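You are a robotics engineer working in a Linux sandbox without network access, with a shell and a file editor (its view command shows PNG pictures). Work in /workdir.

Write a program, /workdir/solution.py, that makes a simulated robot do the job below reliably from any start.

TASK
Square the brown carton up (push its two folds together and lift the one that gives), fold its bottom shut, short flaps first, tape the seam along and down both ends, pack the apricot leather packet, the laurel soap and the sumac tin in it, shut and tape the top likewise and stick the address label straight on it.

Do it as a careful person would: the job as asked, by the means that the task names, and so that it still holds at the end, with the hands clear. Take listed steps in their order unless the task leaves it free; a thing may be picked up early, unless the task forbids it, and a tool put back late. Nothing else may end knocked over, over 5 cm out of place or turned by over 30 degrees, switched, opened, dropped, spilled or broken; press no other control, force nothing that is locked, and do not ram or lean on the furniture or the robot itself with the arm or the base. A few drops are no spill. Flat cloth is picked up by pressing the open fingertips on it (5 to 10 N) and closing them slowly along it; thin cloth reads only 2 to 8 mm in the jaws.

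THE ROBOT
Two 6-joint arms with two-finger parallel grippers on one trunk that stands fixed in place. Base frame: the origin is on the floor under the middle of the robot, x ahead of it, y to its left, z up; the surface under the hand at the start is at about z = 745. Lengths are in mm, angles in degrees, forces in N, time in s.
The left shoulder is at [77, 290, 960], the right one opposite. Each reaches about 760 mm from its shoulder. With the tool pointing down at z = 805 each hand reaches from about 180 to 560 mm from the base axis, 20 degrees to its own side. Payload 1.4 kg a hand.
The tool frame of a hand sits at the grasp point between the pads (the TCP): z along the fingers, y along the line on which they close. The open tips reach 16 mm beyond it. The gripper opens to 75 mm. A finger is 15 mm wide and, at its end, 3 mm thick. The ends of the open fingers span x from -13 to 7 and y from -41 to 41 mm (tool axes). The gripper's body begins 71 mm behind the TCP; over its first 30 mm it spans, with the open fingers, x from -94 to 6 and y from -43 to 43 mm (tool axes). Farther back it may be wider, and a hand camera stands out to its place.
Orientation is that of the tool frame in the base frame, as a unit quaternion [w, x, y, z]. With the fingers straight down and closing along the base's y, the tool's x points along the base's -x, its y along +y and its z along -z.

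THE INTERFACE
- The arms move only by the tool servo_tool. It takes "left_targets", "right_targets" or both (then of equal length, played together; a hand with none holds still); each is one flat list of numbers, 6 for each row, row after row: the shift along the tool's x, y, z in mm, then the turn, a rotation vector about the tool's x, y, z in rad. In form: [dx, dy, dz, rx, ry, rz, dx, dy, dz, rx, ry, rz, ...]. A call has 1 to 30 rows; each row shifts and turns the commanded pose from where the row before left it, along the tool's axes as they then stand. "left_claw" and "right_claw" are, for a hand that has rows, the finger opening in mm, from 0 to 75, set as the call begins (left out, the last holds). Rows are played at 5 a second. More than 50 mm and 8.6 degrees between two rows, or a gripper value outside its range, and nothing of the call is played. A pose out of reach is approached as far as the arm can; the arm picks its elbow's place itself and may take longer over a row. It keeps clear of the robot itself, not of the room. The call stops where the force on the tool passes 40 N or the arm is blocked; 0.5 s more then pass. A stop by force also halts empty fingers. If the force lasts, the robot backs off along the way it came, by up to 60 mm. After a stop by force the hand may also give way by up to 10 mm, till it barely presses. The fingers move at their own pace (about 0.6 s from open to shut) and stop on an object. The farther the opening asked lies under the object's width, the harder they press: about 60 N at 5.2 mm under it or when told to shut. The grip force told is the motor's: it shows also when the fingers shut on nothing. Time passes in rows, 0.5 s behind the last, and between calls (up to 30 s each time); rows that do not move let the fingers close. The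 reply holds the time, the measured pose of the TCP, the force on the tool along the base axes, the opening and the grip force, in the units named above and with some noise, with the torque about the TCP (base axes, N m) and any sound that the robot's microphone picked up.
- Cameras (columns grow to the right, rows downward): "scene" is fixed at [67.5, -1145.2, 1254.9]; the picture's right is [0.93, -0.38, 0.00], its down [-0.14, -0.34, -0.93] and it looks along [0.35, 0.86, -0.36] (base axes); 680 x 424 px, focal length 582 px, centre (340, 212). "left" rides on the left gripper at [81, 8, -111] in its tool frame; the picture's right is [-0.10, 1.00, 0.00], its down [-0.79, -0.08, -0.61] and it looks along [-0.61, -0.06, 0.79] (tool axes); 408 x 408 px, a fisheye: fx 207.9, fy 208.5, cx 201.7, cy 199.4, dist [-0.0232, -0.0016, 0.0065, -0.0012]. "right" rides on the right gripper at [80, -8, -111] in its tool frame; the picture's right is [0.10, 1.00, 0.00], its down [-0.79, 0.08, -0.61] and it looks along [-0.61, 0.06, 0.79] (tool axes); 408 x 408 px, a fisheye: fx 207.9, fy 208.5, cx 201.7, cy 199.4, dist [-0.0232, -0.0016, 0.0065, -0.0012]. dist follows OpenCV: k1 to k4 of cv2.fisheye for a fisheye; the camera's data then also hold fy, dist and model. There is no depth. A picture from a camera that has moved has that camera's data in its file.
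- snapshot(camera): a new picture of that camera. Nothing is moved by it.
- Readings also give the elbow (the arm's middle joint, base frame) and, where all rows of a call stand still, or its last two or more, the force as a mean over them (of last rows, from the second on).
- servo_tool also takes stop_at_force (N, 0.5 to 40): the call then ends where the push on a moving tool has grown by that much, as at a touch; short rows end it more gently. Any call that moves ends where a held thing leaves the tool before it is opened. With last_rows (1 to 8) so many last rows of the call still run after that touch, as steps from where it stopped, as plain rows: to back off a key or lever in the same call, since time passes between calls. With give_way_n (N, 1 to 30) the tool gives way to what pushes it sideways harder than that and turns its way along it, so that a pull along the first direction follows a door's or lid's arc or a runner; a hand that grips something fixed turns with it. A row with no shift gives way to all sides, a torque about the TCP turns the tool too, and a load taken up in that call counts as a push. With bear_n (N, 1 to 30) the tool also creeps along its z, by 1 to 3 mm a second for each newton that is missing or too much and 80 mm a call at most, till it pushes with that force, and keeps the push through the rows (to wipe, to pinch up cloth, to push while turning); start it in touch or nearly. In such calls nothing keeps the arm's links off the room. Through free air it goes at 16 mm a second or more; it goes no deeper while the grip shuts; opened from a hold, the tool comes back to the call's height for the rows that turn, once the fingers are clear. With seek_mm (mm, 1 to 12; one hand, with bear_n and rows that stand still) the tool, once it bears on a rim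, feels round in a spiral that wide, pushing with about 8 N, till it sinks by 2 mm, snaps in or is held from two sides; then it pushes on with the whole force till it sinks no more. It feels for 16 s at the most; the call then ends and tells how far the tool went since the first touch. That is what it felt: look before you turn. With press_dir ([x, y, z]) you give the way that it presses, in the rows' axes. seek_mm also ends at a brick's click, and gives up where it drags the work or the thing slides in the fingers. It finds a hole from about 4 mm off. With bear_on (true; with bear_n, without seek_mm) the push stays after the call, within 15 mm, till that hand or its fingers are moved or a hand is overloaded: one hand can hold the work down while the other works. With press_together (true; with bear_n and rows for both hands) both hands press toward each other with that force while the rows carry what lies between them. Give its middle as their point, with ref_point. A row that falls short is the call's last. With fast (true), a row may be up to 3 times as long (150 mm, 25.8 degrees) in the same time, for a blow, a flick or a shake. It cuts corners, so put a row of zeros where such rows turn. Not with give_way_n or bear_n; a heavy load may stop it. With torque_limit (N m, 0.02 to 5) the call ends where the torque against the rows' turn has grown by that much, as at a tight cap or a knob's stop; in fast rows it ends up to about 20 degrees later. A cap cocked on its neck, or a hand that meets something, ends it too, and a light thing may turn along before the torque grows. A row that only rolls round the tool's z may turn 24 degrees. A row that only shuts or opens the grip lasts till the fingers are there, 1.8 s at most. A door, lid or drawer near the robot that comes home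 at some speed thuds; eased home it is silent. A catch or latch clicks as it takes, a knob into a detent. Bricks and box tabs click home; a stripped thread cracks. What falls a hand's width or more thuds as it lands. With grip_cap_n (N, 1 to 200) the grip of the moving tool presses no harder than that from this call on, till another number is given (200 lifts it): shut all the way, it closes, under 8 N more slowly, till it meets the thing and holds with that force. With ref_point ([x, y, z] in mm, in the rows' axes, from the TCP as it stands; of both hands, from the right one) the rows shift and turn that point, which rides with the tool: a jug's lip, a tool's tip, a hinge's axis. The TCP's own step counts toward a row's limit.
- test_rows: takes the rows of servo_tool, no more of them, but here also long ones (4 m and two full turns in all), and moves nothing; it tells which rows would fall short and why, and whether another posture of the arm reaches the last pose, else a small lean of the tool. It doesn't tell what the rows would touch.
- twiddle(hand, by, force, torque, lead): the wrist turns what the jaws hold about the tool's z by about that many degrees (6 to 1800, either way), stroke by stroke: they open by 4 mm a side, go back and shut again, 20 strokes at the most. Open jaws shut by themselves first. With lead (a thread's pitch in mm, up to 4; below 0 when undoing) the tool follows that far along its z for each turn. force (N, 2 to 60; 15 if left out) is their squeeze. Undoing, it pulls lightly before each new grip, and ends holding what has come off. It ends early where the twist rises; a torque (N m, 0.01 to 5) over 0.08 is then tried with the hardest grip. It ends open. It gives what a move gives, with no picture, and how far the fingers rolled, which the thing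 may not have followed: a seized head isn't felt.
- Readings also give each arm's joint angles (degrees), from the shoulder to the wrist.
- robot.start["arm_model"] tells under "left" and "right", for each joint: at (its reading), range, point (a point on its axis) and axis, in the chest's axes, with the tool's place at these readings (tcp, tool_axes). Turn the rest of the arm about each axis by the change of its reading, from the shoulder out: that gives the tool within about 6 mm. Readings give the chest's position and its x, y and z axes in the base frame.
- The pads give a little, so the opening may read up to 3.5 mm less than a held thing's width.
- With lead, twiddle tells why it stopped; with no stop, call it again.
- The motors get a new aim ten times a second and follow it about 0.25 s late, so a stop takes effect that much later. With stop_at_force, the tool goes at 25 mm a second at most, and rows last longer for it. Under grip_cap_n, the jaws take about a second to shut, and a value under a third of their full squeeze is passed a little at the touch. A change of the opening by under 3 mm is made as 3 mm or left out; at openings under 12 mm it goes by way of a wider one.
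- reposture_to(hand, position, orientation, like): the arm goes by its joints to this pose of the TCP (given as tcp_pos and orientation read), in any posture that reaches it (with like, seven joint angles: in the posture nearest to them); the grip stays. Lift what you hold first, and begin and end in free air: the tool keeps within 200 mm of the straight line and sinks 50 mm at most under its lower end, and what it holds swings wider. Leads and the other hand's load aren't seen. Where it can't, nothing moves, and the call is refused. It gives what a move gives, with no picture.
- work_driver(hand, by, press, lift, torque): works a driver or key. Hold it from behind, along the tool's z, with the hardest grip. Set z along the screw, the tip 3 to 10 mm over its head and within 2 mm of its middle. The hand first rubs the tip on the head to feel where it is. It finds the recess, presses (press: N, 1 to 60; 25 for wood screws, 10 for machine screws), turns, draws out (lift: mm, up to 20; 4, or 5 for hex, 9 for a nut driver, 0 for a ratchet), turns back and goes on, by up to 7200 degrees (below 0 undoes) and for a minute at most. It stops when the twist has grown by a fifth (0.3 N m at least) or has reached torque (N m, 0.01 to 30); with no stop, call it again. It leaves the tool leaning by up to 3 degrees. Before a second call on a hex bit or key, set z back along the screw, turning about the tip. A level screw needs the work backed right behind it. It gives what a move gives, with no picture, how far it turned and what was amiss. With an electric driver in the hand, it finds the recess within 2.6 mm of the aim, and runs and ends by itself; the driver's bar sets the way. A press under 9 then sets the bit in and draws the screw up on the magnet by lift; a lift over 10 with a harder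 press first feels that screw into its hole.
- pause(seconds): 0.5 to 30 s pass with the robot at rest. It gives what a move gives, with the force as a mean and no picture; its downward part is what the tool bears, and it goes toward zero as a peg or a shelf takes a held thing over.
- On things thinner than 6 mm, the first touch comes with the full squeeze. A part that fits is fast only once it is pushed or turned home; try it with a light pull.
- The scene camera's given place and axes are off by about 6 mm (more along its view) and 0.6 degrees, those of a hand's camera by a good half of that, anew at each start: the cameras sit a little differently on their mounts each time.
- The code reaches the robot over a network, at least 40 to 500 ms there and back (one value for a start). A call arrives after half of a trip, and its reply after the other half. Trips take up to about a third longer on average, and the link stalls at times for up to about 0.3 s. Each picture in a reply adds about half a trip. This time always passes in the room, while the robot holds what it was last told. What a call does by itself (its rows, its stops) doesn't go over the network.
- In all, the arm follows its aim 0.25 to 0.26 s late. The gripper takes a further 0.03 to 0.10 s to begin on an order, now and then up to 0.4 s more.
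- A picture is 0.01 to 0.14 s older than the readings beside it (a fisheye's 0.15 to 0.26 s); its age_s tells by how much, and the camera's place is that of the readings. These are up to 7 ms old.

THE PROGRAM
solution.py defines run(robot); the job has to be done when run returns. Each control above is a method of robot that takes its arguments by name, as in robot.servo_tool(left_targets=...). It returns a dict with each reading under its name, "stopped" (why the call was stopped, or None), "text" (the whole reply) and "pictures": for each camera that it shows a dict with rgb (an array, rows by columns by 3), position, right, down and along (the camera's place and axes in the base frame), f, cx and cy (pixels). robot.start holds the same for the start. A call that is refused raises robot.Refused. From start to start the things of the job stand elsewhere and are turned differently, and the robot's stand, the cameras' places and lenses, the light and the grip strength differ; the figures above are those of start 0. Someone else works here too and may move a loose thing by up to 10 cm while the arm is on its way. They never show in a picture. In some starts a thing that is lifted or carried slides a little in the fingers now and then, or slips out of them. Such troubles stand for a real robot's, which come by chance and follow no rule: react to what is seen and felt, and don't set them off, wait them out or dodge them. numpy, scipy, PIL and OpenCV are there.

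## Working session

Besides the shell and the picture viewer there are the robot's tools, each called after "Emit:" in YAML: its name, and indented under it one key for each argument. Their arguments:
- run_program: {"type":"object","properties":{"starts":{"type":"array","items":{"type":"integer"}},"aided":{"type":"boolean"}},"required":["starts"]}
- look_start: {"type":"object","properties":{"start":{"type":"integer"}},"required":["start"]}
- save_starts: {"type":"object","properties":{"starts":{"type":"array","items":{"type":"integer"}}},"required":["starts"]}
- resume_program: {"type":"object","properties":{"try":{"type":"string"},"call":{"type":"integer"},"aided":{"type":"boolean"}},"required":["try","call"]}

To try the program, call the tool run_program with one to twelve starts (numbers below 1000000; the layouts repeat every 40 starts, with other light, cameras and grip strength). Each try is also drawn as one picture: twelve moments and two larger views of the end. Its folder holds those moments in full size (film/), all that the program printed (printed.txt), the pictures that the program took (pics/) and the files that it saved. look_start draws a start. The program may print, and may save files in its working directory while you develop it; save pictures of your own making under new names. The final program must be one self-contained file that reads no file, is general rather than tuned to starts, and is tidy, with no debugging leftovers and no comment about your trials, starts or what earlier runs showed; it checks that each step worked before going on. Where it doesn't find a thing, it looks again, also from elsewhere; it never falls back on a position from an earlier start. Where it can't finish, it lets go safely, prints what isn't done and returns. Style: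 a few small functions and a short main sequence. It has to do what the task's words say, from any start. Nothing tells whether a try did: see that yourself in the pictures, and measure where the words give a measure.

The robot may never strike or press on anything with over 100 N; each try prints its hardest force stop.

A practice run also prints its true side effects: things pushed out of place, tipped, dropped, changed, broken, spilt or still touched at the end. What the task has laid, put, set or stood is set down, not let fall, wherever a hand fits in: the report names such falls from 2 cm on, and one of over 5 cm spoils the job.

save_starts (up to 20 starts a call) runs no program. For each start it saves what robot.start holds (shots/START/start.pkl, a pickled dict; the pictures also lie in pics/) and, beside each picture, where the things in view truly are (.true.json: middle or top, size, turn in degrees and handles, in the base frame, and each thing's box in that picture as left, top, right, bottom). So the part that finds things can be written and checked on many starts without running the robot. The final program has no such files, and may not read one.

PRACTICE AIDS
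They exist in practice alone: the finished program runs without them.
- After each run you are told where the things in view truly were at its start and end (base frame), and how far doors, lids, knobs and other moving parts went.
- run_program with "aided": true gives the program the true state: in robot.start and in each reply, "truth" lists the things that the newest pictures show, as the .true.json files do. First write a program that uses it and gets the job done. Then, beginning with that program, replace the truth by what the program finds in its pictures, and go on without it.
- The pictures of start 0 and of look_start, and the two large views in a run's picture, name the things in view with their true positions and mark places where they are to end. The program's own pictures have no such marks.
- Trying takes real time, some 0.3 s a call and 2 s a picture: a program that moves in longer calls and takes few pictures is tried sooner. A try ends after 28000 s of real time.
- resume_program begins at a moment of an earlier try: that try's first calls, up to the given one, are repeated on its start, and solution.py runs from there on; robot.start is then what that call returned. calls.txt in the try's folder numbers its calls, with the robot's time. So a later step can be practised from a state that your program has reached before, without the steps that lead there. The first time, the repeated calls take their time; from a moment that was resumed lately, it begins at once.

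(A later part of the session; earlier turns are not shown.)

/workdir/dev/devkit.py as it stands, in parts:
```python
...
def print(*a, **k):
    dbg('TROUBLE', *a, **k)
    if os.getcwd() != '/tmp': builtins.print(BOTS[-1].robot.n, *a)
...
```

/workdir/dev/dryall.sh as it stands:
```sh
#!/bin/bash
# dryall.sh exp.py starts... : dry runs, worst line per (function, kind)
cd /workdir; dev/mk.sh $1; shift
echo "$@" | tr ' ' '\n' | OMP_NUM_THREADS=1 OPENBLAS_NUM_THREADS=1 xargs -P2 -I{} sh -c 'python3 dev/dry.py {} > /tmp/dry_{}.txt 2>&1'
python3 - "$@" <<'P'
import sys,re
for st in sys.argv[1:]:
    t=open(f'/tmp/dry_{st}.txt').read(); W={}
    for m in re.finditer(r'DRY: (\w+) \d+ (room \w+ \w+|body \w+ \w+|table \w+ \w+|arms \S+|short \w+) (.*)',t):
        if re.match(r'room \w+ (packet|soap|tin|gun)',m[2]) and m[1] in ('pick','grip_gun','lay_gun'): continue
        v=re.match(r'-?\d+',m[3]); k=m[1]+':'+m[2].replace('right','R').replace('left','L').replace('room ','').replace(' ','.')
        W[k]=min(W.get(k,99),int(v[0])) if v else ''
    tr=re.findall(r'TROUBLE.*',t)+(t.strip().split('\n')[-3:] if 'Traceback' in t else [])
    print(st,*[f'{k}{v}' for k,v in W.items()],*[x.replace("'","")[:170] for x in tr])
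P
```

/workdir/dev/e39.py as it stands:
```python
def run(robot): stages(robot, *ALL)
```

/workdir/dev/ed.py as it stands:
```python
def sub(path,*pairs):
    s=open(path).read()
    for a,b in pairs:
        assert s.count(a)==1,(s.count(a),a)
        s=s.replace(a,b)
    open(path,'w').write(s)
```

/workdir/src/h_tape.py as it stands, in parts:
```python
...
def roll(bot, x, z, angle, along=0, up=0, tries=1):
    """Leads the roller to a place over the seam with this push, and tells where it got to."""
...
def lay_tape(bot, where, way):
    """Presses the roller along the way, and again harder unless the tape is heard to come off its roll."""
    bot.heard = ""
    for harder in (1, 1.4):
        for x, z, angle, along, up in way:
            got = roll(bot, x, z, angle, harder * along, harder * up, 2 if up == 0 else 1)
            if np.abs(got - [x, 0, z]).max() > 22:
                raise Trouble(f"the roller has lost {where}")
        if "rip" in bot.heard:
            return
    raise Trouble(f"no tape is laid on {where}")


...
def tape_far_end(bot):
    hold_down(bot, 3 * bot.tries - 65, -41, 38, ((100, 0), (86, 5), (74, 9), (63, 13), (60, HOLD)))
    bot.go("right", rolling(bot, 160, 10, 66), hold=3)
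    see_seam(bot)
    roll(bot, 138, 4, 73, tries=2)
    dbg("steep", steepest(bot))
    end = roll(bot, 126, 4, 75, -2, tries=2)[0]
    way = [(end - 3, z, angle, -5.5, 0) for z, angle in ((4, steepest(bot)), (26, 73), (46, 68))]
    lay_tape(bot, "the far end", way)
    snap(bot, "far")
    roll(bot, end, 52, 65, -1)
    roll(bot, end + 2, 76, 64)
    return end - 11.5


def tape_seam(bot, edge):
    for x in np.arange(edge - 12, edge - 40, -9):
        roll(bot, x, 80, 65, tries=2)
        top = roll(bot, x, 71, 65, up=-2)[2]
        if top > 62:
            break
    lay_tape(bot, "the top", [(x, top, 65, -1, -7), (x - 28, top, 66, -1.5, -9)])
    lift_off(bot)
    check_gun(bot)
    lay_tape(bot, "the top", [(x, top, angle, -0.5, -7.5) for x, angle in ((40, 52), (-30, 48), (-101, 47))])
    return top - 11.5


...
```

```bash
cd /workdir; sed -n 62,112p runs/097_start1120/dev.txt | cut -c1-190; echo; grep -h -A0 "\[126\.\? *4\.\? *75" runs/09[3457]_*/dev.txt | awk '{print}' | head -5
```

```text
gun [ 433.6 -458.5  748.2] 13.0 1.19 0.61
slid [2.3 0.3] [2.3 0.3]
slid [ 2.8 -0.5] [ 2.8 -0.5]
338 [138   4  73] [137.2   1.5   2.8] [-0.1 -0.3  0.5]
339 [138   4  73] [138.5   0.5   2.6] [-0.1 -0.3  0.6]
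steep 78
340 [126   4  75] [132.9   0.2   7.3] [-2.4 -0.3  0.1]
341 [126   4  75] [133.4   1.6   5.3] [-2.5 -0.3 -0.2]
342 [130.4   4.   78. ] [128.3   3.2   4.3] [-4.8 -0.  -0.8]
343 [130.4   4.   78. ] [128.1   2.4   4.2] [-5.  -0.5 -0.1]
344 [130.4  26.   73. ] [126.7  -5.6  22.1] [-5.4 -0.2 -0. ]
345 [130.4  26.   73. ] [127.   -7.5  25.4] [-4.9  0.8 -0.5]
346 [130.4  46.   68. ] [125.   -3.8  40.3] [-4.9  0.8  0.1]
  call 347 heard: rip
347 [130.4  46.   68. ] [124.6  -2.3  42.7] [-4.9  1.  -0.2]
348 far l [322. -84. 933.] e[-1.  2. -5.] a1 P[  2.    0.7 -21.7] w74 r [509. -49. 922.] e[-4. -9. -8.] a2 P[-5.  -0.1 -0.2] w22
      soap[ 351 -408  766]y-72t0 Bb90 Bt1 C[ 406 -138  876]y13t90 Fb90 c tin[ 460 -359  768]y-92t11 e gun[ 509  -37 1060]y12t90
349 [133.4  52.   65. ] [125.9   3.1  45.1] [-1.  -0.   0.9]
350 [135.4  76.   64. ] [132.6   4.4  70.2] [-0.3 -0.4  1.2]
351 [109.9  80.   65. ] [109.7   3.3  78.2] [-0.5 -0.7  1.2]
352 [109.9  80.   65. ] [110.3  -0.1  78.1] [-0.8 -0.7  1.2]
353 [109.9  71.   65. ] [118.4  -1.2  74.3] [-1.  -0.3 -1.6]
  call 354 heard: rip
354 [109.9  74.3  65. ] [123.2 -24.2  45.9] [-4.1 -0.3 -1.2]
TROUBLE tape: the roller has lost the top
['tape', 'tape_seam', 'lay_tape']
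355 trouble l [322. -83. 934.] e[-1.  2. -5.] a1 P[  0.1   0.5 -21.3] w74 r [512. -71. 925.] e[ 18. -21. -28.] a5 P[-3.9 -1.1 -1.2] w22
     Bb91 e gun[ 500  -52 1062]y4t86
  call 357 heard: snap
slid [2.3 0.6] [2.3 0.6]
box [0.352, 0.341, 0.351, 0.34]
gun [ 460.7 -511.6  747.4] 14.0 1.34 0.61
slid [ 0.3 -1.4] [ 0.3 -1.4]
slid [ 4.5 -0.6] [ 4.5 -0.6]
403 [138   4  73] [138.3   0.    2.7] [0.  0.  0.1]
404 [138   4  73] [137.   -0.4   2.7] [ 0.  -0.1  0.4]
steep 78
405 [126   4  75] [129.9   1.4   2. ] [-2.3 -0.3  0.5]
406 [126   4  75] [129.8   0.    2.9] [-2.5 -0.4  0.7]
  call 407 heard: rip
407 [126.8   4.   78. ] [125.9   2.8   2.1] [-5.5 -0.7  0.9]
408 [126.8   4.   78. ] [126.7   0.2   3.1] [-5.5 -0.6  0.8]
  call 409 heard: rip
409 [126.8  26.   73. ] [125.1  -4.   20.6] [-5.2  0.3 -0. ]
410 [126.8  26.   73. ] [125.9  -4.9  26.4] [-4.8  1.  -0.9]
  call 411 heard: rip
411 [126.8  46.   68. ] [125.6  -0.9  40.3] [-5.2  0.5  0.2]
412 [126.8  46.   68. ] [125.3  -1.5  46.7] [-5.   0.8 -0.2]
413 far l [314. -72. 933.] e[-9. 11. -6.] a3 P[  3.2  -0.  -22.3] w74 r [510. -59. 926.] e[-0. -6. -4.] a1 P[-5.1 -0.2 -0.2] w22
     Bb90 Bt-3 C[ 407 -147  876]y13t90 e gun[ 508  -47 1073]y9t89
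414 [129.8  52.   65. ] [126.7   1.2  49.9] [-0.6  0.4  0.3]

322 [126   4  75] [127.6   1.    2.3] [-1.8  0.1 -0.1]
323 [126   4  75] [126.5   0.1   5.5] [-1.5  0.5 -0.7]
--
663 [126   4  75] [124.    0.2   1.8] [-2.2 -0.4  0.9]
664 [126   4  75] [124.   -0.9   9.6] [-1.6  0.5 -0.5]
```

```bash
cd /workdir; cat > dev/s99.py <<'E'
import glob,re,numpy as np
rows=[]
for f in sorted(glob.glob('runs/09[13457]_*/dev.txt')):
    L=[]
    for l in open(f):
        m=re.match(r'\d+ \[([^\]]*)\] \[([^\]]*)\] \[([^\]]*)\]',l)
        if m:
            try: L.append([np.array(g.split(),float) for g in m.groups()])
            except: pass
    for i,(c,g,F) in enumerate(L):
        if len(c)==3 and c[1]==52 and c[2]==65:
            pr=[(cc[0],gg[0],gg[2]) for cc,gg,_ in L[i+1:i+12] if cc[1]==71 and cc[2]==65]
            nxt=[gg for cc,gg,_ in L[i+1:i+14] if cc[2]==65 and cc[1] not in (71,80,52)]
            rows.append((f[5:-8],c[0],L[i-1][1][0],pr,nxt[0] if nxt else None))
d=np.array([r[1]-r[2] for r in rows]);print(len(d),np.percentile(d,[0,5,25,50,75,95,100]).round(1))
e=np.array([r[3][-1][1]-r[3][-1][0] for r in rows if r[3]]);print(np.percentile(e,[0,5,25,50,75,95,100]).round(1))
print(np.bincount([len(r[3]) for r in rows]))
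for r in sorted(rows,key=lambda r:r[2]-r[1])[:10]: print(r)
E
python3 dev/s99.py
```

```text
108 [1.4 2.7 3.6 4.3 4.9 6.1 8.8]
[-8.7 -6.7 -4.2 -3.  -1.   1.3  8.5]
[  0 107   1]
('097_start1120', np.float64(133.4), np.float64(124.6), [(np.float64(109.9), np.float64(118.4), np.float64(74.3))], array([123.2, -24.2,  45.9]))
('091_start130', np.float64(127.4), np.float64(119.3), [(np.float64(103.9), np.float64(105.3), np.float64(71.5))], array([100.8,  -0.9,  72.4]))
('093_start1022', np.float64(131.9), np.float64(125.0), [(np.float64(108.4), np.float64(103.8), np.float64(68.8))], array([102.6,   0.8,  70.1]))
('091_start261', np.float64(127.3), np.float64(120.5), [(np.float64(103.8), np.float64(95.1), np.float64(64.7))], array([95.3,  0.2, 66. ]))
('094_start1066', np.float64(131.1), np.float64(124.7), [(np.float64(107.6), np.float64(107.4), np.float64(69.2))], array([107.2,   0.8,  70.5]))
('093_start1014', np.float64(127.9), np.float64(121.8), [(np.float64(104.4), np.float64(101.7), np.float64(69.5))], array([100.1,   0.3,  69.6]))
('097_start1120', np.float64(127.2), np.float64(121.1), [(np.float64(103.7), np.float64(99.5), np.float64(67.8))], array([99.8, -0.9, 69.1]))
('094_start1017', np.float64(127.6), np.float64(121.7), [(np.float64(104.1), np.float64(98.4), np.float64(66.5))], array([95.8, -0.5, 68.1]))
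('095_start1088', np.float64(130.1), np.float64(124.2), [(np.float64(106.6), np.float64(107.5), np.float64(69.4))], array([106.7,   0.8,  70.8]))
('097_start1129', np.float64(127.0), np.float64(121.2), [(np.float64(103.5), np.float64(100.7), np.float64(69.2))], array([100.8,  -0. ,  70.5]))
```

```bash
cd /workdir/dev; python3 - <<'E'
from ed import sub
sub('../src/h_tape.py',
('''        if "rip" in bot.heard:
            return
''','''        if "rip" in bot.heard:
            return got
'''),
('''    lay_tape(bot, "the far end", way)
''','''    end = min(end, lay_tape(bot, "the far end", way)[0] + 5)
'''),
('''        top = roll(bot, x, 71, 65, up=-2)[2]
        if top > 62:
''','''        reached, _, top = roll(bot, x, 71, 65, up=-2)
        if top > 62 and reached < x + 5:
'''))
E
cd ..; time dev/dryall.sh dev/e39.py 14 9 2>&1 | tail -30 | cut -c1-200
```

```text
14
9 drag_tray:R.gun-23 let_go:R.gun-24
real	1m15.:00s
user	2m16.614s
sys	0m4.267s
```

```bash
cd /workdir; python3 dev/final.py; wc solution.py; grep -n "dbg\|snap(\|open(\|truth" solution.py | head; python3 -c "import solution"; cp solution.py dev/final_099.py
```

```text
2387 lines
  2386  14855 111491 solution.py
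```

Emit:
run_program:
  starts: [1172,1173,1174,1175,1176,1177,1178,1179,1180,1181,1182,1183]

```text
start 1172: the program ran to its end; ended at 2104 s after 795 calls; force stops 0; side effects: none; picture: runs/099_start1172/film.png
truly, at the start (base frame, mm): apricot leather packet middle [453.0, 384.0, 760.0], turned -163.0 degrees; brown carton inside top [454.0, -32.0, 823.0], turned -87.0 degrees; laurel soap middle [398.0, -347.0, 766.0], turned -82.0 degrees; sumac tin middle [498.0, -338.0, 763.0], turned -86.0 degrees; address label middle [492.0, 252.0, 825.0], turned -163.0 degrees; brown carton left bottom flap middle [412.0, 1.0, 753.0], turned to 0.0 degrees (shut 90.0, open 0.0); red tape gun middle [470.0, -469.0, 779.0], turned 4.0 degrees; brown carton front bottom flap middle [410.0, -34.0, 747.0], turned to 0.0 degrees (shut 90.0, open 0.0); label feeder middle [502.0, 220.0, 787.0], turned -163.0 degrees; tape gun tray middle [469.0, -425.0, 751.0], turned -86.0 degrees; brown carton left wall middle [502.0, 6.0, 753.0], turned to 2.0 degrees (shut 90.0, open 0.0); label tray middle [480.0, 293.0, 751.0], turned -163.0 degrees; brown carton right bottom flap middle [423.0, -219.0, 749.0], turned to -0.0 degrees (shut 90.0, open 0.0); brown carton back bottom flap middle [417.0, -184.0, 756.0], turned to 0.0 degrees (shut 90.0, open 0.0); brown carton left top flap middle [591.0, 10.0, 753.0], turned to 0.0 degrees (shut 90.0, open 0.0)
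truly, at the end (base frame, mm): brown carton middle [481.0, -130.0, 802.0], turned -167.0 degrees; address label middle [447.0, -17.0, 860.0], turned 103.0 degrees; red tape gun middle [461.0, -477.0, 779.0], turned 3.0 degrees; tape gun tray middle [462.0, -425.0, 751.0], turned -86.0 degrees; label tray middle [481.0, 293.0, 751.0], turned -164.0 degrees; label feeder middle [502.0, 220.0, 787.0], turned -164.0 degrees; balcony door left sash middle [589.0, 541.0, 1107.0], slid to 0.0 (shut 0.0, open 600.0); brown carton front top flap middle [472.0, -93.0, 858.0], turned to 90.4 degrees (shut 90.0, open 0.0); brown carton right top flap middle [388.0, -71.0, 849.0], turned to 97.1 degrees (shut 90.0, open 0.0); brown carton right wall middle [351.0, -81.0, 802.0], turned to 87.5 degrees (shut 90.0, open 0.0); brown carton back top flap middle [449.0, -19.0, 858.0], turned to 90.5 degrees (shut 90.0, open 0.0); brown carton front bottom flap middle [472.0, -93.0, 747.0], turned to 90.0 degrees (shut 90.0, open 0.0); brown carton left top flap middle [533.0, -41.0, 851.0], turned to 94.4 degrees (shut 90.0, open 0.0); brown carton back wall middle [441.0, 18.0, 802.0], turned to 92.5 degrees (shut 90.0, open 0.0); brown carton left wall middle [570.0, -31.0, 802.0], turned to 87.5 degrees (shut 90.0, open 0.0)
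truly, parts that move: brown carton left bottom flap turns from 90 (shut) to 0 (open) degrees: 0 at the start, 0 to 151.8 on the way, 89.7 at the end; brown carton front bottom flap turns from 90 (shut) to 0 (open) degrees: 0 at the start, 0 to 90.4 on the way, 90 at the end; brown carton left wall turns from 90 (shut) to 0 (open) degrees: 2 at the start, 2 to 135 on the way, 87.5 at the end; brown carton right bottom flap turns from 90 (shut) to 0 (open) degrees: -0 at the start, -0.1 to 156 on the way, 89.7 at the end; brown carton back bottom flap turns from 90 (shut) to 0 (open) degrees: 0 at the start, -59.8 to 90.5 on the way, 90 at the end; brown carton left top flap turns from 90 (shut) to 0 (open) degrees: 0 at the start, -2.6 to 155.3 on the way, 94.4 at the end; brown carton right wall turns from 90 (shut) to 0 (open) degrees: 2 at the start, 2 to 135 on the way, 87.5 at the end; brown carton back wall turns from 90 (shut) to 0 (open) degrees: 178 at the start, 45 to 178 on the way, 92.5 at the end
Done.

start 1173: the program ran to its end; ended at 1717 s after 749 calls; force stops 0; side effects: none; picture: runs/099_start1173/film.png
truly, at the start (base frame, mm): apricot leather packet middle [555.0, 328.0, 760.0], turned 111.0 degrees; brown carton inside top [395.0, 10.0, 823.0], turned -108.0 degrees; laurel soap middle [347.0, -355.0, 766.0], turned -84.0 degrees; sumac tin middle [446.0, -349.0, 763.0], turned -88.0 degrees; address label middle [427.0, 278.0, 825.0], turned 111.0 degrees; brown carton back bottom flap middle [307.0, -118.0, 756.0], turned to 0.0 degrees (shut 90.0, open 0.0); brown carton right bottom flap middle [299.0, -153.0, 749.0], turned to -0.0 degrees (shut 90.0, open 0.0); brown carton back wall middle [396.0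, -147.0, 756.0], turned to 178.0 degrees (shut 90.0, open 0.0); brown carton left bottom flap middle [368.0, 56.0, 753.0], turned to 0.0 degrees (shut 90.0, open 0.0); brown carton right wall middle [385.0, -181.0, 749.0], turned to 2.0 degrees (shut 90.0, open 0.0); label feeder middle [396.0, 266.0, 787.0], turned 111.0 degrees; brown carton front bottom flap middle [353.0, 24.0, 747.0], turned to 0.0 degrees (shut 90.0, open 0.0); brown carton left wall middle [454.0, 28.0, 753.0], turned to 2.0 degrees (shut 90.0, open 0.0); brown carton back top flap middle [485.0, -177.0, 756.0], turned to 0.0 degrees (shut 90.0, open 0.0); brown carton right top flap middle [470.0, -209.0, 749.0], turned to -0.0 degrees (shut 90.0, open 0.0); label tray middle [467.0, 294.0, 751.0], turned 111.0 degrees
truly, at the end (base frame, mm): brown carton middle [473.0, -132.0, 802.0], turned -166.0 degrees; address label middle [435.0, -18.0, 860.0], turned 105.0 degrees; label feeder middle [396.0, 266.0, 787.0], turned 111.0 degrees; red tape gun middle [413.0, -484.0, 779.0], turned 3.0 degrees; tape gun tray middle [415.0, -436.0, 751.0], turned -88.0 degrees; label tray middle [467.0, 294.0, 751.0], turned 111.0 degrees; balcony door left sash middle [589.0, 541.0, 1107.0], slid to 0.0 (shut 0.0, open 600.0); brown carton front top flap middle [463.0, -95.0, 858.0], turned to 90.4 degrees (shut 90.0, open 0.0); brown carton right top flap middle [379.0, -75.0, 850.0], turned to 96.9 degrees (shut 90.0, open 0.0); brown carton right wall middle [342.0, -85.0, 802.0], turned to 87.4 degrees (shut 90.0, open 0.0); brown carton back top flap middle [438.0, -21.0, 858.0], turned to 90.5 degrees (shut 90.0, open 0.0); brown carton left top flap middle [523.0, -41.0, 850.0], turned to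 96.2 degrees (shut 90.0, open 0.0); brown carton back wall middle [429.0, 16.0, 802.0], turned to 92.6 degrees (shut 90.0, open 0.0); pane tray middle [500.0, -403.0, 595.0], turned -90.0 degrees; brown carton left wall middle [559.0, -30.0, 802.0], turned to 87.4 degrees (shut 90.0, open 0.0); carton leaflet middle [744.0, -181.0, 878.0], turned -92.0 degrees
truly, parts that move: brown carton back bottom flap turns from 90 (shut) to 0 (open) degrees: 0 at the start, -60.4 to 90.5 on the way, 90 at the end; brown carton right bottom flap turns from 90 (shut) to 0 (open) degrees: -0 at the start, -0.1 to 160.9 on the way, 89.7 at the end; brown carton back wall turns from 90 (shut) to 0 (open) degrees: 178 at the start, 45 to 178 on the way, 92.6 at the end; brown carton left bottom flap turns from 90 (shut) to 0 (open) degrees: 0 at the start, 0 to 157.8 on the way, 89.7 at the end; brown carton right wall turns from 90 (shut) to 0 (open) degrees: 2 at the start, 2 to 135 on the way, 87.4 at the end; brown carton front bottom flap turns from 90 (shut) to 0 (open) degrees: 0 at the start, 0 to 90.5 on the way, 90 at the end; brown carton left wall turns from 90 (shut) to 0 (open) degrees: 2 at the start, 2 to 135 on the way, 87.4 at the end; brown carton back top flap turns from 90 (shut) to 0 (open) degrees: 0 at the start, -8.3 to 90.5 on the way, 90.5 at the end
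Done.

start 1174: the program ran to its end; ended at 1905 s after 736 calls; force stops 0; side effects: none; picture: runs/099_start1174/film.png
truly, at the start (base frame, mm): apricot leather packet middle [402.0, 390.0, 760.0], turned -170.0 degrees; brown carton inside top [446.0, -24.0, 823.0], turned -90.0 degrees; laurel soap middle [360.0, -362.0, 766.0], turned -90.0 degrees; sumac tin middle [460.0, -366.0, 763.0], turned -94.0 degrees; address label middle [427.0, 255.0, 825.0], turned -170.0 degrees; brown carton back bottom flap middle [402.0, -174.0, 756.0], turned to 0.0 degrees (shut 90.0, open 0.0); label feeder middle [433.0, 222.0, 787.0], turned -170.0 degrees; brown carton right bottom flap middle [406.0, -209.0, 749.0], turned to -0.0 degrees (shut 90.0, open 0.0); brown carton left bottom flap middle [406.0, 11.0, 753.0], turned to 0.0 degrees (shut 90.0, open 0.0); brown carton front bottom flap middle [402.0, -24.0, 747.0], turned to 0.0 degrees (shut 90.0, open 0.0); brown carton back wall middle [496.0, -173.0, 756.0], turned to 178.0 degrees (shut 90.0, open 0.0); brown carton right wall middle [496.0, -209.0, 749.0], turned to 2.0 degrees (shut 90.0, open 0.0); label tray middle [420.0, 297.0, 751.0], turned -170.0 degrees; brown carton left wall middle [495.0, 12.0, 753.0], turned to 2.0 degrees (shut 90.0, open 0.0); brown carton back top flap middle [590.0, -173.0, 756.0], turned to 0.0 degrees (shut 90.0, open 0.0); brown carton right top flap middle [586.0, -208.0, 749.0], turned to -0.0 degrees (shut 90.0, open 0.0)
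truly, at the end (base frame, mm): brown carton middle [467.0, -126.0, 802.0], turned -164.0 degrees; address label middle [426.0, -18.0, 861.0], turned 107.0 degrees; red tape gun middle [416.0, -491.0, 779.0], turned -4.0 degrees; label tray middle [422.0, 297.0, 751.0], turned -170.0 degrees; label feeder middle [435.0, 222.0, 787.0], turned -170.0 degrees; tape gun tray middle [421.0, -448.0, 751.0], turned -94.0 degrees; balcony door left sash middle [589.0, 541.0, 1107.0], slid to 0.0 (shut 0.0, open 600.0); brown carton front top flap middle [457.0, -89.0, 858.0], turned to 90.5 degrees (shut 90.0, open 0.0); brown carton right top flap middle [372.0, -71.0, 852.0], turned to 93.2 degrees (shut 90.0, open 0.0); brown carton right wall middle [336.0, -83.0, 802.0], turned to 87.5 degrees (shut 90.0, open 0.0); brown carton back top flap middle [430.0, -16.0, 858.0], turned to 90.4 degrees (shut 90.0, open 0.0); brown carton front bottom flap middle [457.0, -89.0, 747.0], turned to 90.0 degrees (shut 90.0, open 0.0); brown carton left top flap middle [515.0, -34.0, 848.0], turned to 99.4 degrees (shut 90.0, open 0.0); brown carton back wall middle [419.0, 20.0, 802.0], turned to 92.5 degrees (shut 90.0, open 0.0); brown carton left wall middle [551.0, -22.0, 802.0], turned to 87.5 degrees (shut 90.0, open 0.0)
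truly, parts that move: brown carton back bottom flap turns from 90 (shut) to 0 (open) degrees: 0 at the start, -62.3 to 90.6 on the way, 90 at the end; brown carton right bottom flap turns from 90 (shut) to 0 (open) degrees: -0 at the start, -0.1 to 167.2 on the way, 89.7 at the end; brown carton left bottom flap turns from 90 (shut) to 0 (open) degrees: 0 at the start, 0 to 154.8 on the way, 89.7 at the end; brown carton front bottom flap turns from 90 (shut) to 0 (open) degrees: 0 at the start, 0 to 90.5 on the way, 90 at the end; brown carton back wall turns from 90 (shut) to 0 (open) degrees: 178 at the start, 45 to 178 on the way, 92.5 at the end; brown carton right wall turns from 90 (shut) to 0 (open) degrees: 2 at the start, 2 to 135 on the way, 87.5 at the end; brown carton left wall turns from 90 (shut) to 0 (open) degrees: 2 at the start, 2 to 135 on the way, 87.5 at the end; brown carton back top flap turns from 90 (shut) to 0 (open) degrees: 0 at the start, -8.1 to 90.4 on the way, 90.4 at the end
Done.

start 1175: the program ran to its end; ended at 1905 s after 749 calls; force stops 0; side effects: none; picture: runs/099_start1175/film.png
truly, at the start (base frame, mm): brown carton middle [443.0, -47.0, 747.0], turned -96.0 degrees; apricot leather packet middle [491.0, 377.0, 760.0], turned 176.0 degrees; brown carton inside top [393.0, -41.0, 823.0], turned -96.0 degrees; laurel soap middle [388.0, -364.0, 766.0], turned -92.0 degrees; sumac tin middle [487.0, -372.0, 763.0], turned -96.0 degrees; address label middle [481.0, 239.0, 825.0], turned 176.0 degrees; brown carton back bottom flap middle [333.0, -185.0, 756.0], turned to 0.0 degrees (shut 90.0, open 0.0); brown carton back wall middle [426.0, -196.0, 756.0], turned to 178.0 degrees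 (shut 90.0, open 0.0); brown carton front bottom flap middle [350.0, -36.0, 747.0], turned to 0.0 degrees (shut 90.0, open 0.0); brown carton left bottom flap middle [357.0, -2.0, 753.0], turned to 0.0 degrees (shut 90.0, open 0.0); balcony door left sash middle [589.0, 541.0, 1107.0], slid to 0.0 (shut 0.0, open 600.0); brown carton back top flap middle [519.0, -206.0, 756.0], turned to 0.0 degrees (shut 90.0, open 0.0); brown carton left wall middle [447.0, -12.0, 753.0], turned to 2.0 degrees (shut 90.0, open 0.0); label tray middle [484.0, 282.0, 751.0], turned 176.0 degrees; brown carton front top flap middle [536.0, -57.0, 747.0], turned to 0.0 degrees (shut 90.0, open 0.0); label feeder middle [479.0, 206.0, 787.0], turned 176.0 degrees
truly, at the end (base frame, mm): brown carton middle [459.0, -105.0, 802.0], turned -165.0 degrees; address label middle [424.0, 7.0, 860.0], turned 106.0 degrees; red tape gun middle [436.0, -497.0, 779.0], turned -6.0 degrees; tape gun tray middle [445.0, -453.0, 751.0], turned -96.0 degrees; label tray middle [484.0, 282.0, 751.0], turned 176.0 degrees; label feeder middle [479.0, 206.0, 787.0], turned 176.0 degrees; balcony door left sash middle [589.0, 541.0, 1107.0], slid to 0.0 (shut 0.0, open 600.0); brown carton front top flap middle [450.0, -68.0, 858.0], turned to 90.5 degrees (shut 90.0, open 0.0); brown carton right top flap middle [365.0, -49.0, 849.0], turned to 97.3 degrees (shut 90.0, open 0.0); brown carton right wall middle [329.0, -60.0, 802.0], turned to 87.5 degrees (shut 90.0, open 0.0); brown carton back top flap middle [424.0, 5.0, 858.0], turned to 90.5 degrees (shut 90.0, open 0.0); brown carton back wall middle [414.0, 42.0, 802.0], turned to 92.5 degrees (shut 90.0, open 0.0); brown carton left top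 flap middle [509.0, -14.0, 848.0], turned to 98.9 degrees (shut 90.0, open 0.0); brown carton left wall middle [545.0, -2.0, 802.0], turned to 87.5 degrees (shut 90.0, open 0.0)
truly, parts that move: brown carton back bottom flap turns from 90 (shut) to 0 (open) degrees: 0 at the start, -61.7 to 90.5 on the way, 90 at the end; brown carton back wall turns from 90 (shut) to 0 (open) degrees: 178 at the start, 45 to 178 on the way, 92.5 at the end; brown carton front bottom flap turns from 90 (shut) to 0 (open) degrees: 0 at the start, 0 to 90.4 on the way, 90 at the end; brown carton left bottom flap turns from 90 (shut) to 0 (open) degrees: 0 at the start, 0 to 155.4 on the way, 89.7 at the end; balcony door left sash slides from 0 (shut) to 600 (open) mm: 0 at the start, 0 to 0 on the way, 0 at the end; brown carton back top flap turns from 90 (shut) to 0 (open) degrees: 0 at the start, -7.7 to 90.5 on the way, 90.5 at the end; brown carton left wall turns from 90 (shut) to 0 (open) degrees: 2 at the start, 2 to 135 on the way, 87.5 at the end; brown carton front top flap turns from 90 (shut) to 0 (open) degrees: 0 at the start, -0.4 to 90.6 on the way, 90.5 at the end
Done.

start 1176: the program ran to its end; ended at 1706 s after 756 calls; force stops 0; side effects: none; picture: runs/099_start1176/film.png
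truly, at the start (base frame, mm): apricot leather packet middle [512.0, 205.0, 760.0], turned 25.0 degrees; brown carton inside top [447.0, -25.0, 823.0], turned -102.0 degrees; laurel soap middle [419.0, -349.0, 766.0], turned -99.0 degrees; sumac tin middle [517.0, -369.0, 763.0], turned -103.0 degrees; address label middle [454.0, 330.0, 825.0], turned 25.0 degrees; brown carton back bottom flap middle [372.0, -162.0, 756.0], turned to 0.0 degrees (shut 90.0, open 0.0); brown carton right bottom flap middle [368.0, -197.0, 749.0], turned to -0.0 degrees (shut 90.0, open 0.0); brown carton left bottom flap middle [415.0, 18.0, 753.0], turned to 0.0 degrees (shut 90.0, open 0.0); brown carton back wall middle [463.0, -182.0, 756.0], turned to 178.0 degrees (shut 90.0, open 0.0); brown carton front bottom flap middle [404.0, -15.0, 747.0], turned to 0.0 degrees (shut 90.0, open 0.0); brown carton right wall middle [456.0, -216.0, 749.0], turned to 2.0 degrees (shut 90.0, open 0.0); brown carton left wall middle [503.0, -1.0, 753.0], turned to 2.0 degrees (shut 90.0, open 0.0); label tray middle [472.0, 291.0, 751.0], turned 25.0 degrees; label feeder middle [440.0, 360.0, 787.0], turned 25.0 degrees; brown carton back top flap middle [555.0, -202.0, 756.0], turned to 0.0 degrees (shut 90.0, open 0.0); brown carton right top flap middle [544.0, -235.0, 749.0], turned to -0.0 degrees (shut 90.0, open 0.0)
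truly, at the end (base frame, mm): brown carton middle [464.0, -134.0, 802.0], turned -164.0 degrees; address label middle [425.0, -24.0, 861.0], turned -75.0 degrees; label feeder middle [440.0, 360.0, 787.0], turned 25.0 degrees; red tape gun middle [450.0, -488.0, 779.0], turned -14.0 degrees; label tray middle [472.0, 291.0, 751.0], turned 25.0 degrees; tape gun tray middle [464.0, -444.0, 751.0], turned -103.0 degrees; balcony door left sash middle [589.0, 541.0, 1107.0], slid to 0.0 (shut 0.0, open 600.0); brown carton front top flap middle [453.0, -98.0, 858.0], turned to 90.4 degrees (shut 90.0, open 0.0); brown carton right top flap middle [368.0, -80.0, 850.0], turned to 96.7 degrees (shut 90.0, open 0.0); brown carton right wall middle [332.0, -92.0, 802.0], turned to 87.5 degrees (shut 90.0, open 0.0); brown carton back top flap middle [426.0, -25.0, 858.0], turned to 90.5 degrees (shut 90.0, open 0.0); brown carton left top flap middle [511.0, -42.0, 850.0], turned to 95.7 degrees (shut 90.0, open 0.0); brown carton back wall middle [415.0, 12.0, 802.0], turned to 92.5 degrees (shut 90.0, open 0.0); brown carton left wall middle [547.0, -30.0, 802.0], turned to 87.5 degrees (shut 90.0, open 0.0)
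truly, parts that move: brown carton back bottom flap turns from 90 (shut) to 0 (open) degrees: 0 at the start, -60.5 to 90.5 on the way, 90 at the end; brown carton right bottom flap turns from 90 (shut) to 0 (open) degrees: -0 at the start, -0.1 to 161.3 on the way, 89.7 at the end; brown carton left bottom flap turns from 90 (shut) to 0 (open) degrees: 0 at the start, 0 to 158.5 on the way, 89.7 at the end; brown carton back wall turns from 90 (shut) to 0 (open) degrees: 178 at the start, 45 to 178 on the way, 92.5 at the end; brown carton front bottom flap turns from 90 (shut) to 0 (open) degrees: 0 at the start, 0 to 90.5 on the way, 90 at the end; brown carton right wall turns from 90 (shut) to 0 (open) degrees: 2 at the start, 2 to 135 on the way, 87.5 at the end; brown carton left wall turns from 90 (shut) to 0 (open) degrees: 2 at the start, 2 to 135 on the way, 87.5 at the end; brown carton back top flap turns from 90 (shut) to 0 (open) degrees: 0 at the start, -8.3 to 90.5 on the way, 90.5 at the end
Done.

start 1177: the program ran to its end; ended at 1797 s after 759 calls; force stops 0; side effects: none; picture: runs/099_start1177/film.png
truly, at the start (base frame, mm): apricot leather packet middle [475.0, 269.0, 760.0], turned -79.0 degrees; brown carton inside top [413.0, 11.0, 823.0], turned -114.0 degrees; laurel soap middle [357.0, -364.0, 766.0], turned -89.0 degrees; sumac tin middle [457.0, -367.0, 763.0], turned -93.0 degrees; address label middle [611.0, 296.0, 825.0], turned -79.0 degrees; brown carton back bottom flap middle [311.0, -107.0, 756.0], turned to 0.0 degrees (shut 90.0, open 0.0); brown carton right bottom flap middle [301.0, -141.0, 749.0], turned to -0.0 degrees (shut 90.0, open 0.0); brown carton back wall middle [397.0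, -146.0, 756.0], turned to 178.0 degrees (shut 90.0, open 0.0); brown carton right wall middle [383.0, -178.0, 749.0], turned to 2.0 degrees (shut 90.0, open 0.0); brown carton left bottom flap middle [391.0, 60.0, 753.0], turned to 0.0 degrees (shut 90.0, open 0.0); brown carton front bottom flap middle [373.0, 29.0, 747.0], turned to 0.0 degrees (shut 90.0, open 0.0); brown carton back top flap middle [483.0, -184.0, 756.0], turned to 0.0 degrees (shut 90.0, open 0.0); brown carton right top flap middle [465.0, -215.0, 749.0], turned to -0.0 degrees (shut 90.0, open 0.0); brown carton left wall middle [473.0, 23.0, 753.0], turned to 2.0 degrees (shut 90.0, open 0.0); brown carton front top flap middle [544.0, -47.0, 747.0], turned to 0.0 degrees (shut 90.0, open 0.0); brown carton left top flap middle [555.0, -14.0, 753.0], turned to 0.0 degrees (shut 90.0, open 0.0)
truly, at the end (base frame, mm): brown carton middle [463.0, -137.0, 802.0], turned -165.0 degrees; address label middle [429.0, -25.0, 861.0], turned -74.0 degrees; red tape gun middle [413.0, -492.0, 779.0], turned -3.0 degrees; tape gun tray middle [418.0, -451.0, 751.0], turned -93.0 degrees; balcony door left sash middle [589.0, 541.0, 1107.0], slid to 0.0 (shut 0.0, open 600.0); label tray middle [568.0, 287.0, 751.0], turned -79.0 degrees; brown carton front top flap middle [454.0, -100.0, 858.0], turned to 90.4 degrees (shut 90.0, open 0.0); brown carton right top flap middle [369.0, -80.0, 849.0], turned to 97.3 degrees (shut 90.0, open 0.0); label feeder middle [643.0, 302.0, 787.0], turned -79.0 degrees; brown carton right wall middle [333.0, -91.0, 802.0], turned to 87.5 degrees (shut 90.0, open 0.0); brown carton back top flap middle [428.0, -26.0, 858.0], turned to 90.5 degrees (shut 90.0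, open 0.0); brown carton front bottom flap middle [454.0, -100.0, 747.0], turned to 90.0 degrees (shut 90.0, open 0.0); brown carton left top flap middle [513.0, -46.0, 851.0], turned to 94.9 degrees (shut 90.0, open 0.0); brown carton back wall middle [419.0, 11.0, 802.0], turned to 92.5 degrees (shut 90.0, open 0.0); brown carton left wall middle [549.0, -35.0, 802.0], turned to 87.5 degrees (shut 90.0, open 0.0); brown carton back bottom flap middle [428.0, -26.0, 747.0], turned to 90.0 degrees (shut 90.0, open 0.0)
truly, parts that move: brown carton back bottom flap turns from 90 (shut) to 0 (open) degrees: 0 at the start, -59.5 to 90.5 on the way, 90 at the end; brown carton right bottom flap turns from 90 (shut) to 0 (open) degrees: -0 at the start, -0 to 159.6 on the way, 89.7 at the end; brown carton back wall turns from 90 (shut) to 0 (open) degrees: 178 at the start, 45 to 178 on the way, 92.5 at the end; brown carton right wall turns from 90 (shut) to 0 (open) degrees: 2 at the start, 2 to 135 on the way, 87.5 at the end; brown carton left bottom flap turns from 90 (shut) to 0 (open) degrees: 0 at the start, 0 to 157.5 on the way, 89.7 at the end; brown carton front bottom flap turns from 90 (shut) to 0 (open) degrees: 0 at the start, 0 to 90.5 on the way, 90 at the end; brown carton back top flap turns from 90 (shut) to 0 (open) degrees: 0 at the start, -7.9 to 90.5 on the way, 90.5 at the end; brown carton right top flap turns from 90 (shut) to 0 (open) degrees: -0 at the start, -1.5 to 160 on the way, 97.3 at the end
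Done.

start 1178: the program ran to its end; ended at 1908 s after 779 calls; force stops 0; side effects: none; picture: runs/099_start1178/film.png
truly, at the start (base frame, mm): apricot leather packet middle [364.0, 280.0, 760.0], turned -90.0 degrees; brown carton inside top [400.0, 2.0, 823.0], turned -90.0 degrees; laurel soap middle [399.0, -300.0, 766.0], turned -88.0 degrees; sumac tin middle [499.0, -301.0, 763.0], turned -92.0 degrees; address label middle [502.0, 279.0, 825.0], turned -90.0 degrees; brown carton back bottom flap middle [356.0, -148.0, 756.0], turned to 0.0 degrees (shut 90.0, open 0.0); brown carton right bottom flap middle [360.0, -183.0, 749.0], turned to -0.0 degrees (shut 90.0, open 0.0); brown carton left bottom flap middle [360.0, 37.0, 753.0], turned to 0.0 degrees (shut 90.0, open 0.0); brown carton back wall middle [450.0, -148.0, 756.0], turned to 178.0 degrees (shut 90.0, open 0.0); brown carton front bottom flap middle [356.0, 2.0, 747.0], turned to 0.0 degrees (shut 90.0, open 0.0); brown carton left wall middle [450.0, 37.0, 753.0], turned to 2.0 degrees (shut 90.0, open 0.0); brown carton back top flap middle [544.0, -148.0, 756.0], turned to 0.0 degrees (shut 90.0, open 0.0); label tray middle [459.0, 279.0, 751.0], turned -90.0 degrees; brown carton left top flap middle [540.0, 37.0, 753.0], turned to 0.0 degrees (shut 90.0, open 0.0); tape gun tray middle [461.0, -385.0, 751.0], turned -92.0 degrees; label feeder middle [535.0, 279.0, 787.0], turned -90.0 degrees
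truly, at the end (base frame, mm): brown carton middle [489.0, -126.0, 802.0], turned -165.0 degrees; address label middle [452.0, -14.0, 860.0], turned -74.0 degrees; red tape gun middle [459.0, -431.0, 779.0], turned -3.0 degrees; tape gun tray middle [461.0, -385.0, 751.0], turned -92.0 degrees; label tray middle [459.0, 279.0, 751.0], turned -90.0 degrees; label feeder middle [535.0, 279.0, 787.0], turned -90.0 degrees; balcony door left sash middle [589.0, 541.0, 1107.0], slid to 0.0 (shut 0.0, open 600.0); brown carton front top flap middle [479.0, -90.0, 858.0], turned to 90.5 degrees (shut 90.0, open 0.0); brown carton right top flap middle [394.0, -71.0, 851.0], turned to 94.7 degrees (shut 90.0, open 0.0); brown carton right wall middle [358.0, -83.0, 802.0], turned to 87.6 degrees (shut 90.0, open 0.0); brown carton back top flap middle [452.0, -17.0, 858.0], turned to 90.4 degrees (shut 90.0, open 0.0); brown carton front bottom flap middle [479.0, -90.0, 747.0], turned to 90.0 degrees (shut 90.0, open 0.0); brown carton left top flap middle [537.0, -35.0, 848.0], turned to 98.8 degrees (shut 90.0, open 0.0); brown carton back wall middle [442.0, 20.0, 802.0], turned to 92.4 degrees (shut 90.0, open 0.0); brown carton left wall middle [573.0, -23.0, 802.0], turned to 87.6 degrees (shut 90.0, open 0.0)
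truly, parts that move: brown carton back bottom flap turns from 90 (shut) to 0 (open) degrees: 0 at the start, -58.7 to 90.6 on the way, 90 at the end; brown carton right bottom flap turns from 90 (shut) to 0 (open) degrees: -0 at the start, -0.1 to 163.1 on the way, 89.7 at the end; brown carton left bottom flap turns from 90 (shut) to 0 (open) degrees: 0 at the start, 0 to 152.3 on the way, 89.7 at the end; brown carton back wall turns from 90 (shut) to 0 (open) degrees: 178 at the start, 45 to 178 on the way, 92.4 at the end; brown carton front bottom flap turns from 90 (shut) to 0 (open) degrees: 0 at the start, 0 to 90.4 on the way, 90 at the end; brown carton left wall turns from 90 (shut) to 0 (open) degrees: 2 at the start, 2 to 135 on the way, 87.6 at the end; brown carton back top flap turns from 90 (shut) to 0 (open) degrees: 0 at the start, -37.7 to 90.4 on the way, 90.4 at the end; brown carton left top flap turns from 90 (shut) to 0 (open) degrees: 0 at the start, -1.3 to 162.5 on the way, 98.8 at the end
Done.

start 1179: the program ran to its end; ended at 2103 s after 779 calls; force stops 0; side effects: none; picture: runs/099_start1179/film.png
truly, at the start (base frame, mm): apricot leather packet middle [358.0, 205.0, 760.0], turned -5.0 degrees; brown carton inside top [354.0, -42.0, 823.0], turned -67.0 degrees; laurel soap middle [395.0, -375.0, 766.0], turned -85.0 degrees; sumac tin middle [495.0, -371.0, 763.0], turned -89.0 degrees; address label middle [370.0, 342.0, 825.0], turned -5.0 degrees; brown carton back bottom flap middle [373.0, -197.0, 756.0], turned to 0.0 degrees (shut 90.0, open 0.0); brown carton left bottom flap middle [303.0, -26.0, 753.0], turned to 0.0 degrees (shut 90.0, open 0.0); brown carton front bottom flap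 middle [313.0, -60.0, 747.0], turned to 0.0 degrees (shut 90.0, open 0.0); brown carton right bottom flap middle [391.0, -228.0, 749.0], turned to -0.0 degrees (shut 90.0, open 0.0); brown carton left wall middle [385.0, 10.0, 753.0], turned to 2.0 degrees (shut 90.0, open 0.0); brown carton back wall middle [459.0, -160.0, 756.0], turned to 178.0 degrees (shut 90.0, open 0.0); brown carton right wall middle [473.0, -192.0, 749.0], turned to 2.0 degrees (shut 90.0, open 0.0); brown carton left top flap middle [468.0, 46.0, 753.0], turned to 0.0 degrees (shut 90.0, open 0.0); brown carton back top flap middle [545.0, -123.0, 756.0], turned to 0.0 degrees (shut 90.0, open 0.0); label tray middle [366.0, 300.0, 751.0], turned -5.0 degrees; label feeder middle [373.0, 375.0, 787.0], turned -5.0 degrees
truly, at the end (base frame, mm): brown carton middle [455.0, -126.0, 802.0], turned -162.0 degrees; address label middle [417.0, -14.0, 861.0], turned -69.0 degrees; label feeder middle [373.0, 375.0, 787.0], turned -5.0 degrees; label tray middle [366.0, 299.0, 751.0], turned -5.0 degrees; tape gun tray middle [462.0, -457.0, 751.0], turned -89.0 degrees; red tape gun middle [463.0, -504.0, 779.0], turned 1.0 degrees; balcony door left sash middle [589.0, 541.0, 1107.0], slid to 0.0 (shut 0.0, open 600.0); brown carton front top flap middle [443.0, -90.0, 858.0], turned to 90.5 degrees (shut 90.0, open 0.0); brown carton right top flap middle [358.0, -75.0, 849.0], turned to 97.0 degrees (shut 90.0, open 0.0); brown carton right wall middle [322.0, -88.0, 802.0], turned to 87.5 degrees (shut 90.0, open 0.0); brown carton back top flap middle [414.0, -18.0, 858.0], turned to 90.5 degrees (shut 90.0, open 0.0); brown carton left top flap middle [500.0, -33.0, 848.0], turned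 to 99.3 degrees (shut 90.0, open 0.0); brown carton back wall middle [402.0, 18.0, 802.0], turned to 92.5 degrees (shut 90.0, open 0.0); brown carton left wall middle [535.0, -20.0, 802.0], turned to 87.5 degrees (shut 90.0, open 0.0)
truly, parts that move: brown carton back bottom flap turns from 90 (shut) to 0 (open) degrees: 0 at the start, -59.9 to 90.5 on the way, 90 at the end; brown carton left bottom flap turns from 90 (shut) to 0 (open) degrees: 0 at the start, 0 to 155.1 on the way, 89.7 at the end; brown carton front bottom flap turns from 90 (shut) to 0 (open) degrees: 0 at the start, 0 to 90.4 on the way, 90 at the end; brown carton right bottom flap turns from 90 (shut) to 0 (open) degrees: -0 at the start, -0 to 162.2 on the way, 89.7 at the end; brown carton left wall turns from 90 (shut) to 0 (open) degrees: 2 at the start, 2 to 135 on the way, 87.5 at the end; brown carton back wall turns from 90 (shut) to 0 (open) degrees: 178 at the start, 45 to 178 on the way, 92.5 at the end; brown carton right wall turns from 90 (shut) to 0 (open) degrees: 2 at the start, 2 to 135 on the way, 87.5 at the end; brown carton left top flap turns from 90 (shut) to 0 (open) degrees: 0 at the start, -3.2 to 163 on the way, 99.3 at the end
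Done.

start 1180: the program ran to its end; ended at 1692 s after 755 calls; force stops 0; side effects: none; picture: runs/099_start1180/film.png
truly, at the start (base frame, mm): apricot leather packet middle [360.0, 362.0, 760.0], turned -135.0 degrees; brown carton inside top [391.0, -32.0, 823.0], turned -94.0 degrees; laurel soap middle [349.0, -347.0, 766.0], turned -85.0 degrees; sumac tin middle [449.0, -343.0, 763.0], turned -89.0 degrees; address label middle [458.0, 265.0, 825.0], turned -135.0 degrees; brown carton left bottom flap middle [353.0, 6.0, 753.0], turned to 0.0 degrees (shut 90.0, open 0.0); label feeder middle [481.0, 241.0, 787.0], turned -135.0 degrees; brown carton front bottom flap middle [347.0, -29.0, 747.0], turned to 0.0 degrees (shut 90.0, open 0.0); brown carton left wall middle [443.0, 0.0, 753.0], turned to 2.0 degrees (shut 90.0, open 0.0); red tape gun middle [415.0, -474.0, 779.0], turned 1.0 degrees; label tray middle [427.0, 295.0, 751.0], turned -135.0 degrees; tape gun tray middle [416.0, -429.0, 751.0], turned -89.0 degrees; brown carton left top flap middle [533.0, -6.0, 753.0], turned to 0.0 degrees (shut 90.0, open 0.0); brown carton right bottom flap middle [338.0, -214.0, 749.0], turned to -0.0 degrees (shut 90.0, open 0.0); brown carton back bottom flap middle [337.0, -179.0, 756.0], turned to 0.0 degrees (shut 90.0, open 0.0); brown carton back wall middle [431.0, -185.0, 756.0], turned to 178.0 degrees (shut 90.0, open 0.0)
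truly, at the end (base frame, mm): brown carton middle [468.0, -131.0, 802.0], turned -169.0 degrees; address label middle [443.0, -18.0, 860.0], turned 101.0 degrees; red tape gun middle [410.0, -469.0, 779.0], turned 1.0 degrees; tape gun tray middle [416.0, -429.0, 751.0], turned -89.0 degrees; label tray middle [430.0, 296.0, 751.0], turned -135.0 degrees; label feeder middle [483.0, 242.0, 787.0], turned -135.0 degrees; balcony door left sash middle [589.0, 541.0, 1107.0], slid to 0.0 (shut 0.0, open 600.0); brown carton front top flap middle [460.0, -93.0, 858.0], turned to 90.4 degrees (shut 90.0, open 0.0); brown carton right top flap middle [376.0, -69.0, 849.0], turned to 98.2 degrees (shut 90.0, open 0.0); brown carton right wall middle [340.0, -78.0, 802.0], turned to 87.5 degrees (shut 90.0, open 0.0); brown carton back top flap middle [438.0, -19.0, 858.0], turned to 90.5 degrees (shut 90.0, open 0.0); brown carton left top flap middle [522.0, -43.0, 849.0], turned to 97.5 degrees (shut 90.0, open 0.0); brown carton back wall middle [431.0, 19.0, 802.0], turned to 92.5 degrees (shut 90.0, open 0.0); brown carton left wall middle [559.0, -34.0, 802.0], turned to 87.5 degrees (shut 90.0, open 0.0); pane tray middle [500.0, -403.0, 595.0], turned -90.0 degrees; grooved pillar middle [596.0, -513.0, 634.0], turned -90.0 degrees
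truly, parts that move: brown carton left bottom flap turns from 90 (shut) to 0 (open) degrees: 0 at the start, 0 to 154.6 on the way, 89.7 at the end; brown carton front bottom flap turns from 90 (shut) to 0 (open) degrees: 0 at the start, 0 to 90.4 on the way, 90 at the end; brown carton left wall turns from 90 (shut) to 0 (open) degrees: 2 at the start, 2 to 135 on the way, 87.5 at the end; brown carton left top flap turns from 90 (shut) to 0 (open) degrees: 0 at the start, -2.7 to 160.1 on the way, 97.5 at the end; brown carton right bottom flap turns from 90 (shut) to 0 (open) degrees: -0 at the start, -0.1 to 165.2 on the way, 89.7 at the end; brown carton back bottom flap turns from 90 (shut) to 0 (open) degrees: 0 at the start, -62 to 90.6 on the way, 90 at the end; brown carton back wall turns from 90 (shut) to 0 (open) degrees: 178 at the start, 45 to 178 on the way, 92.5 at the end; brown carton back top flap turns from 90 (shut) to 0 (open) degrees: 0 at the start, -8 to 90.5 on the way, 90.5 at the end
Done.

start 1181: the program ran to its end; ended at 2537 s after 952 calls; force stops 0; side effects: none; picture: runs/099_start1181/film.png
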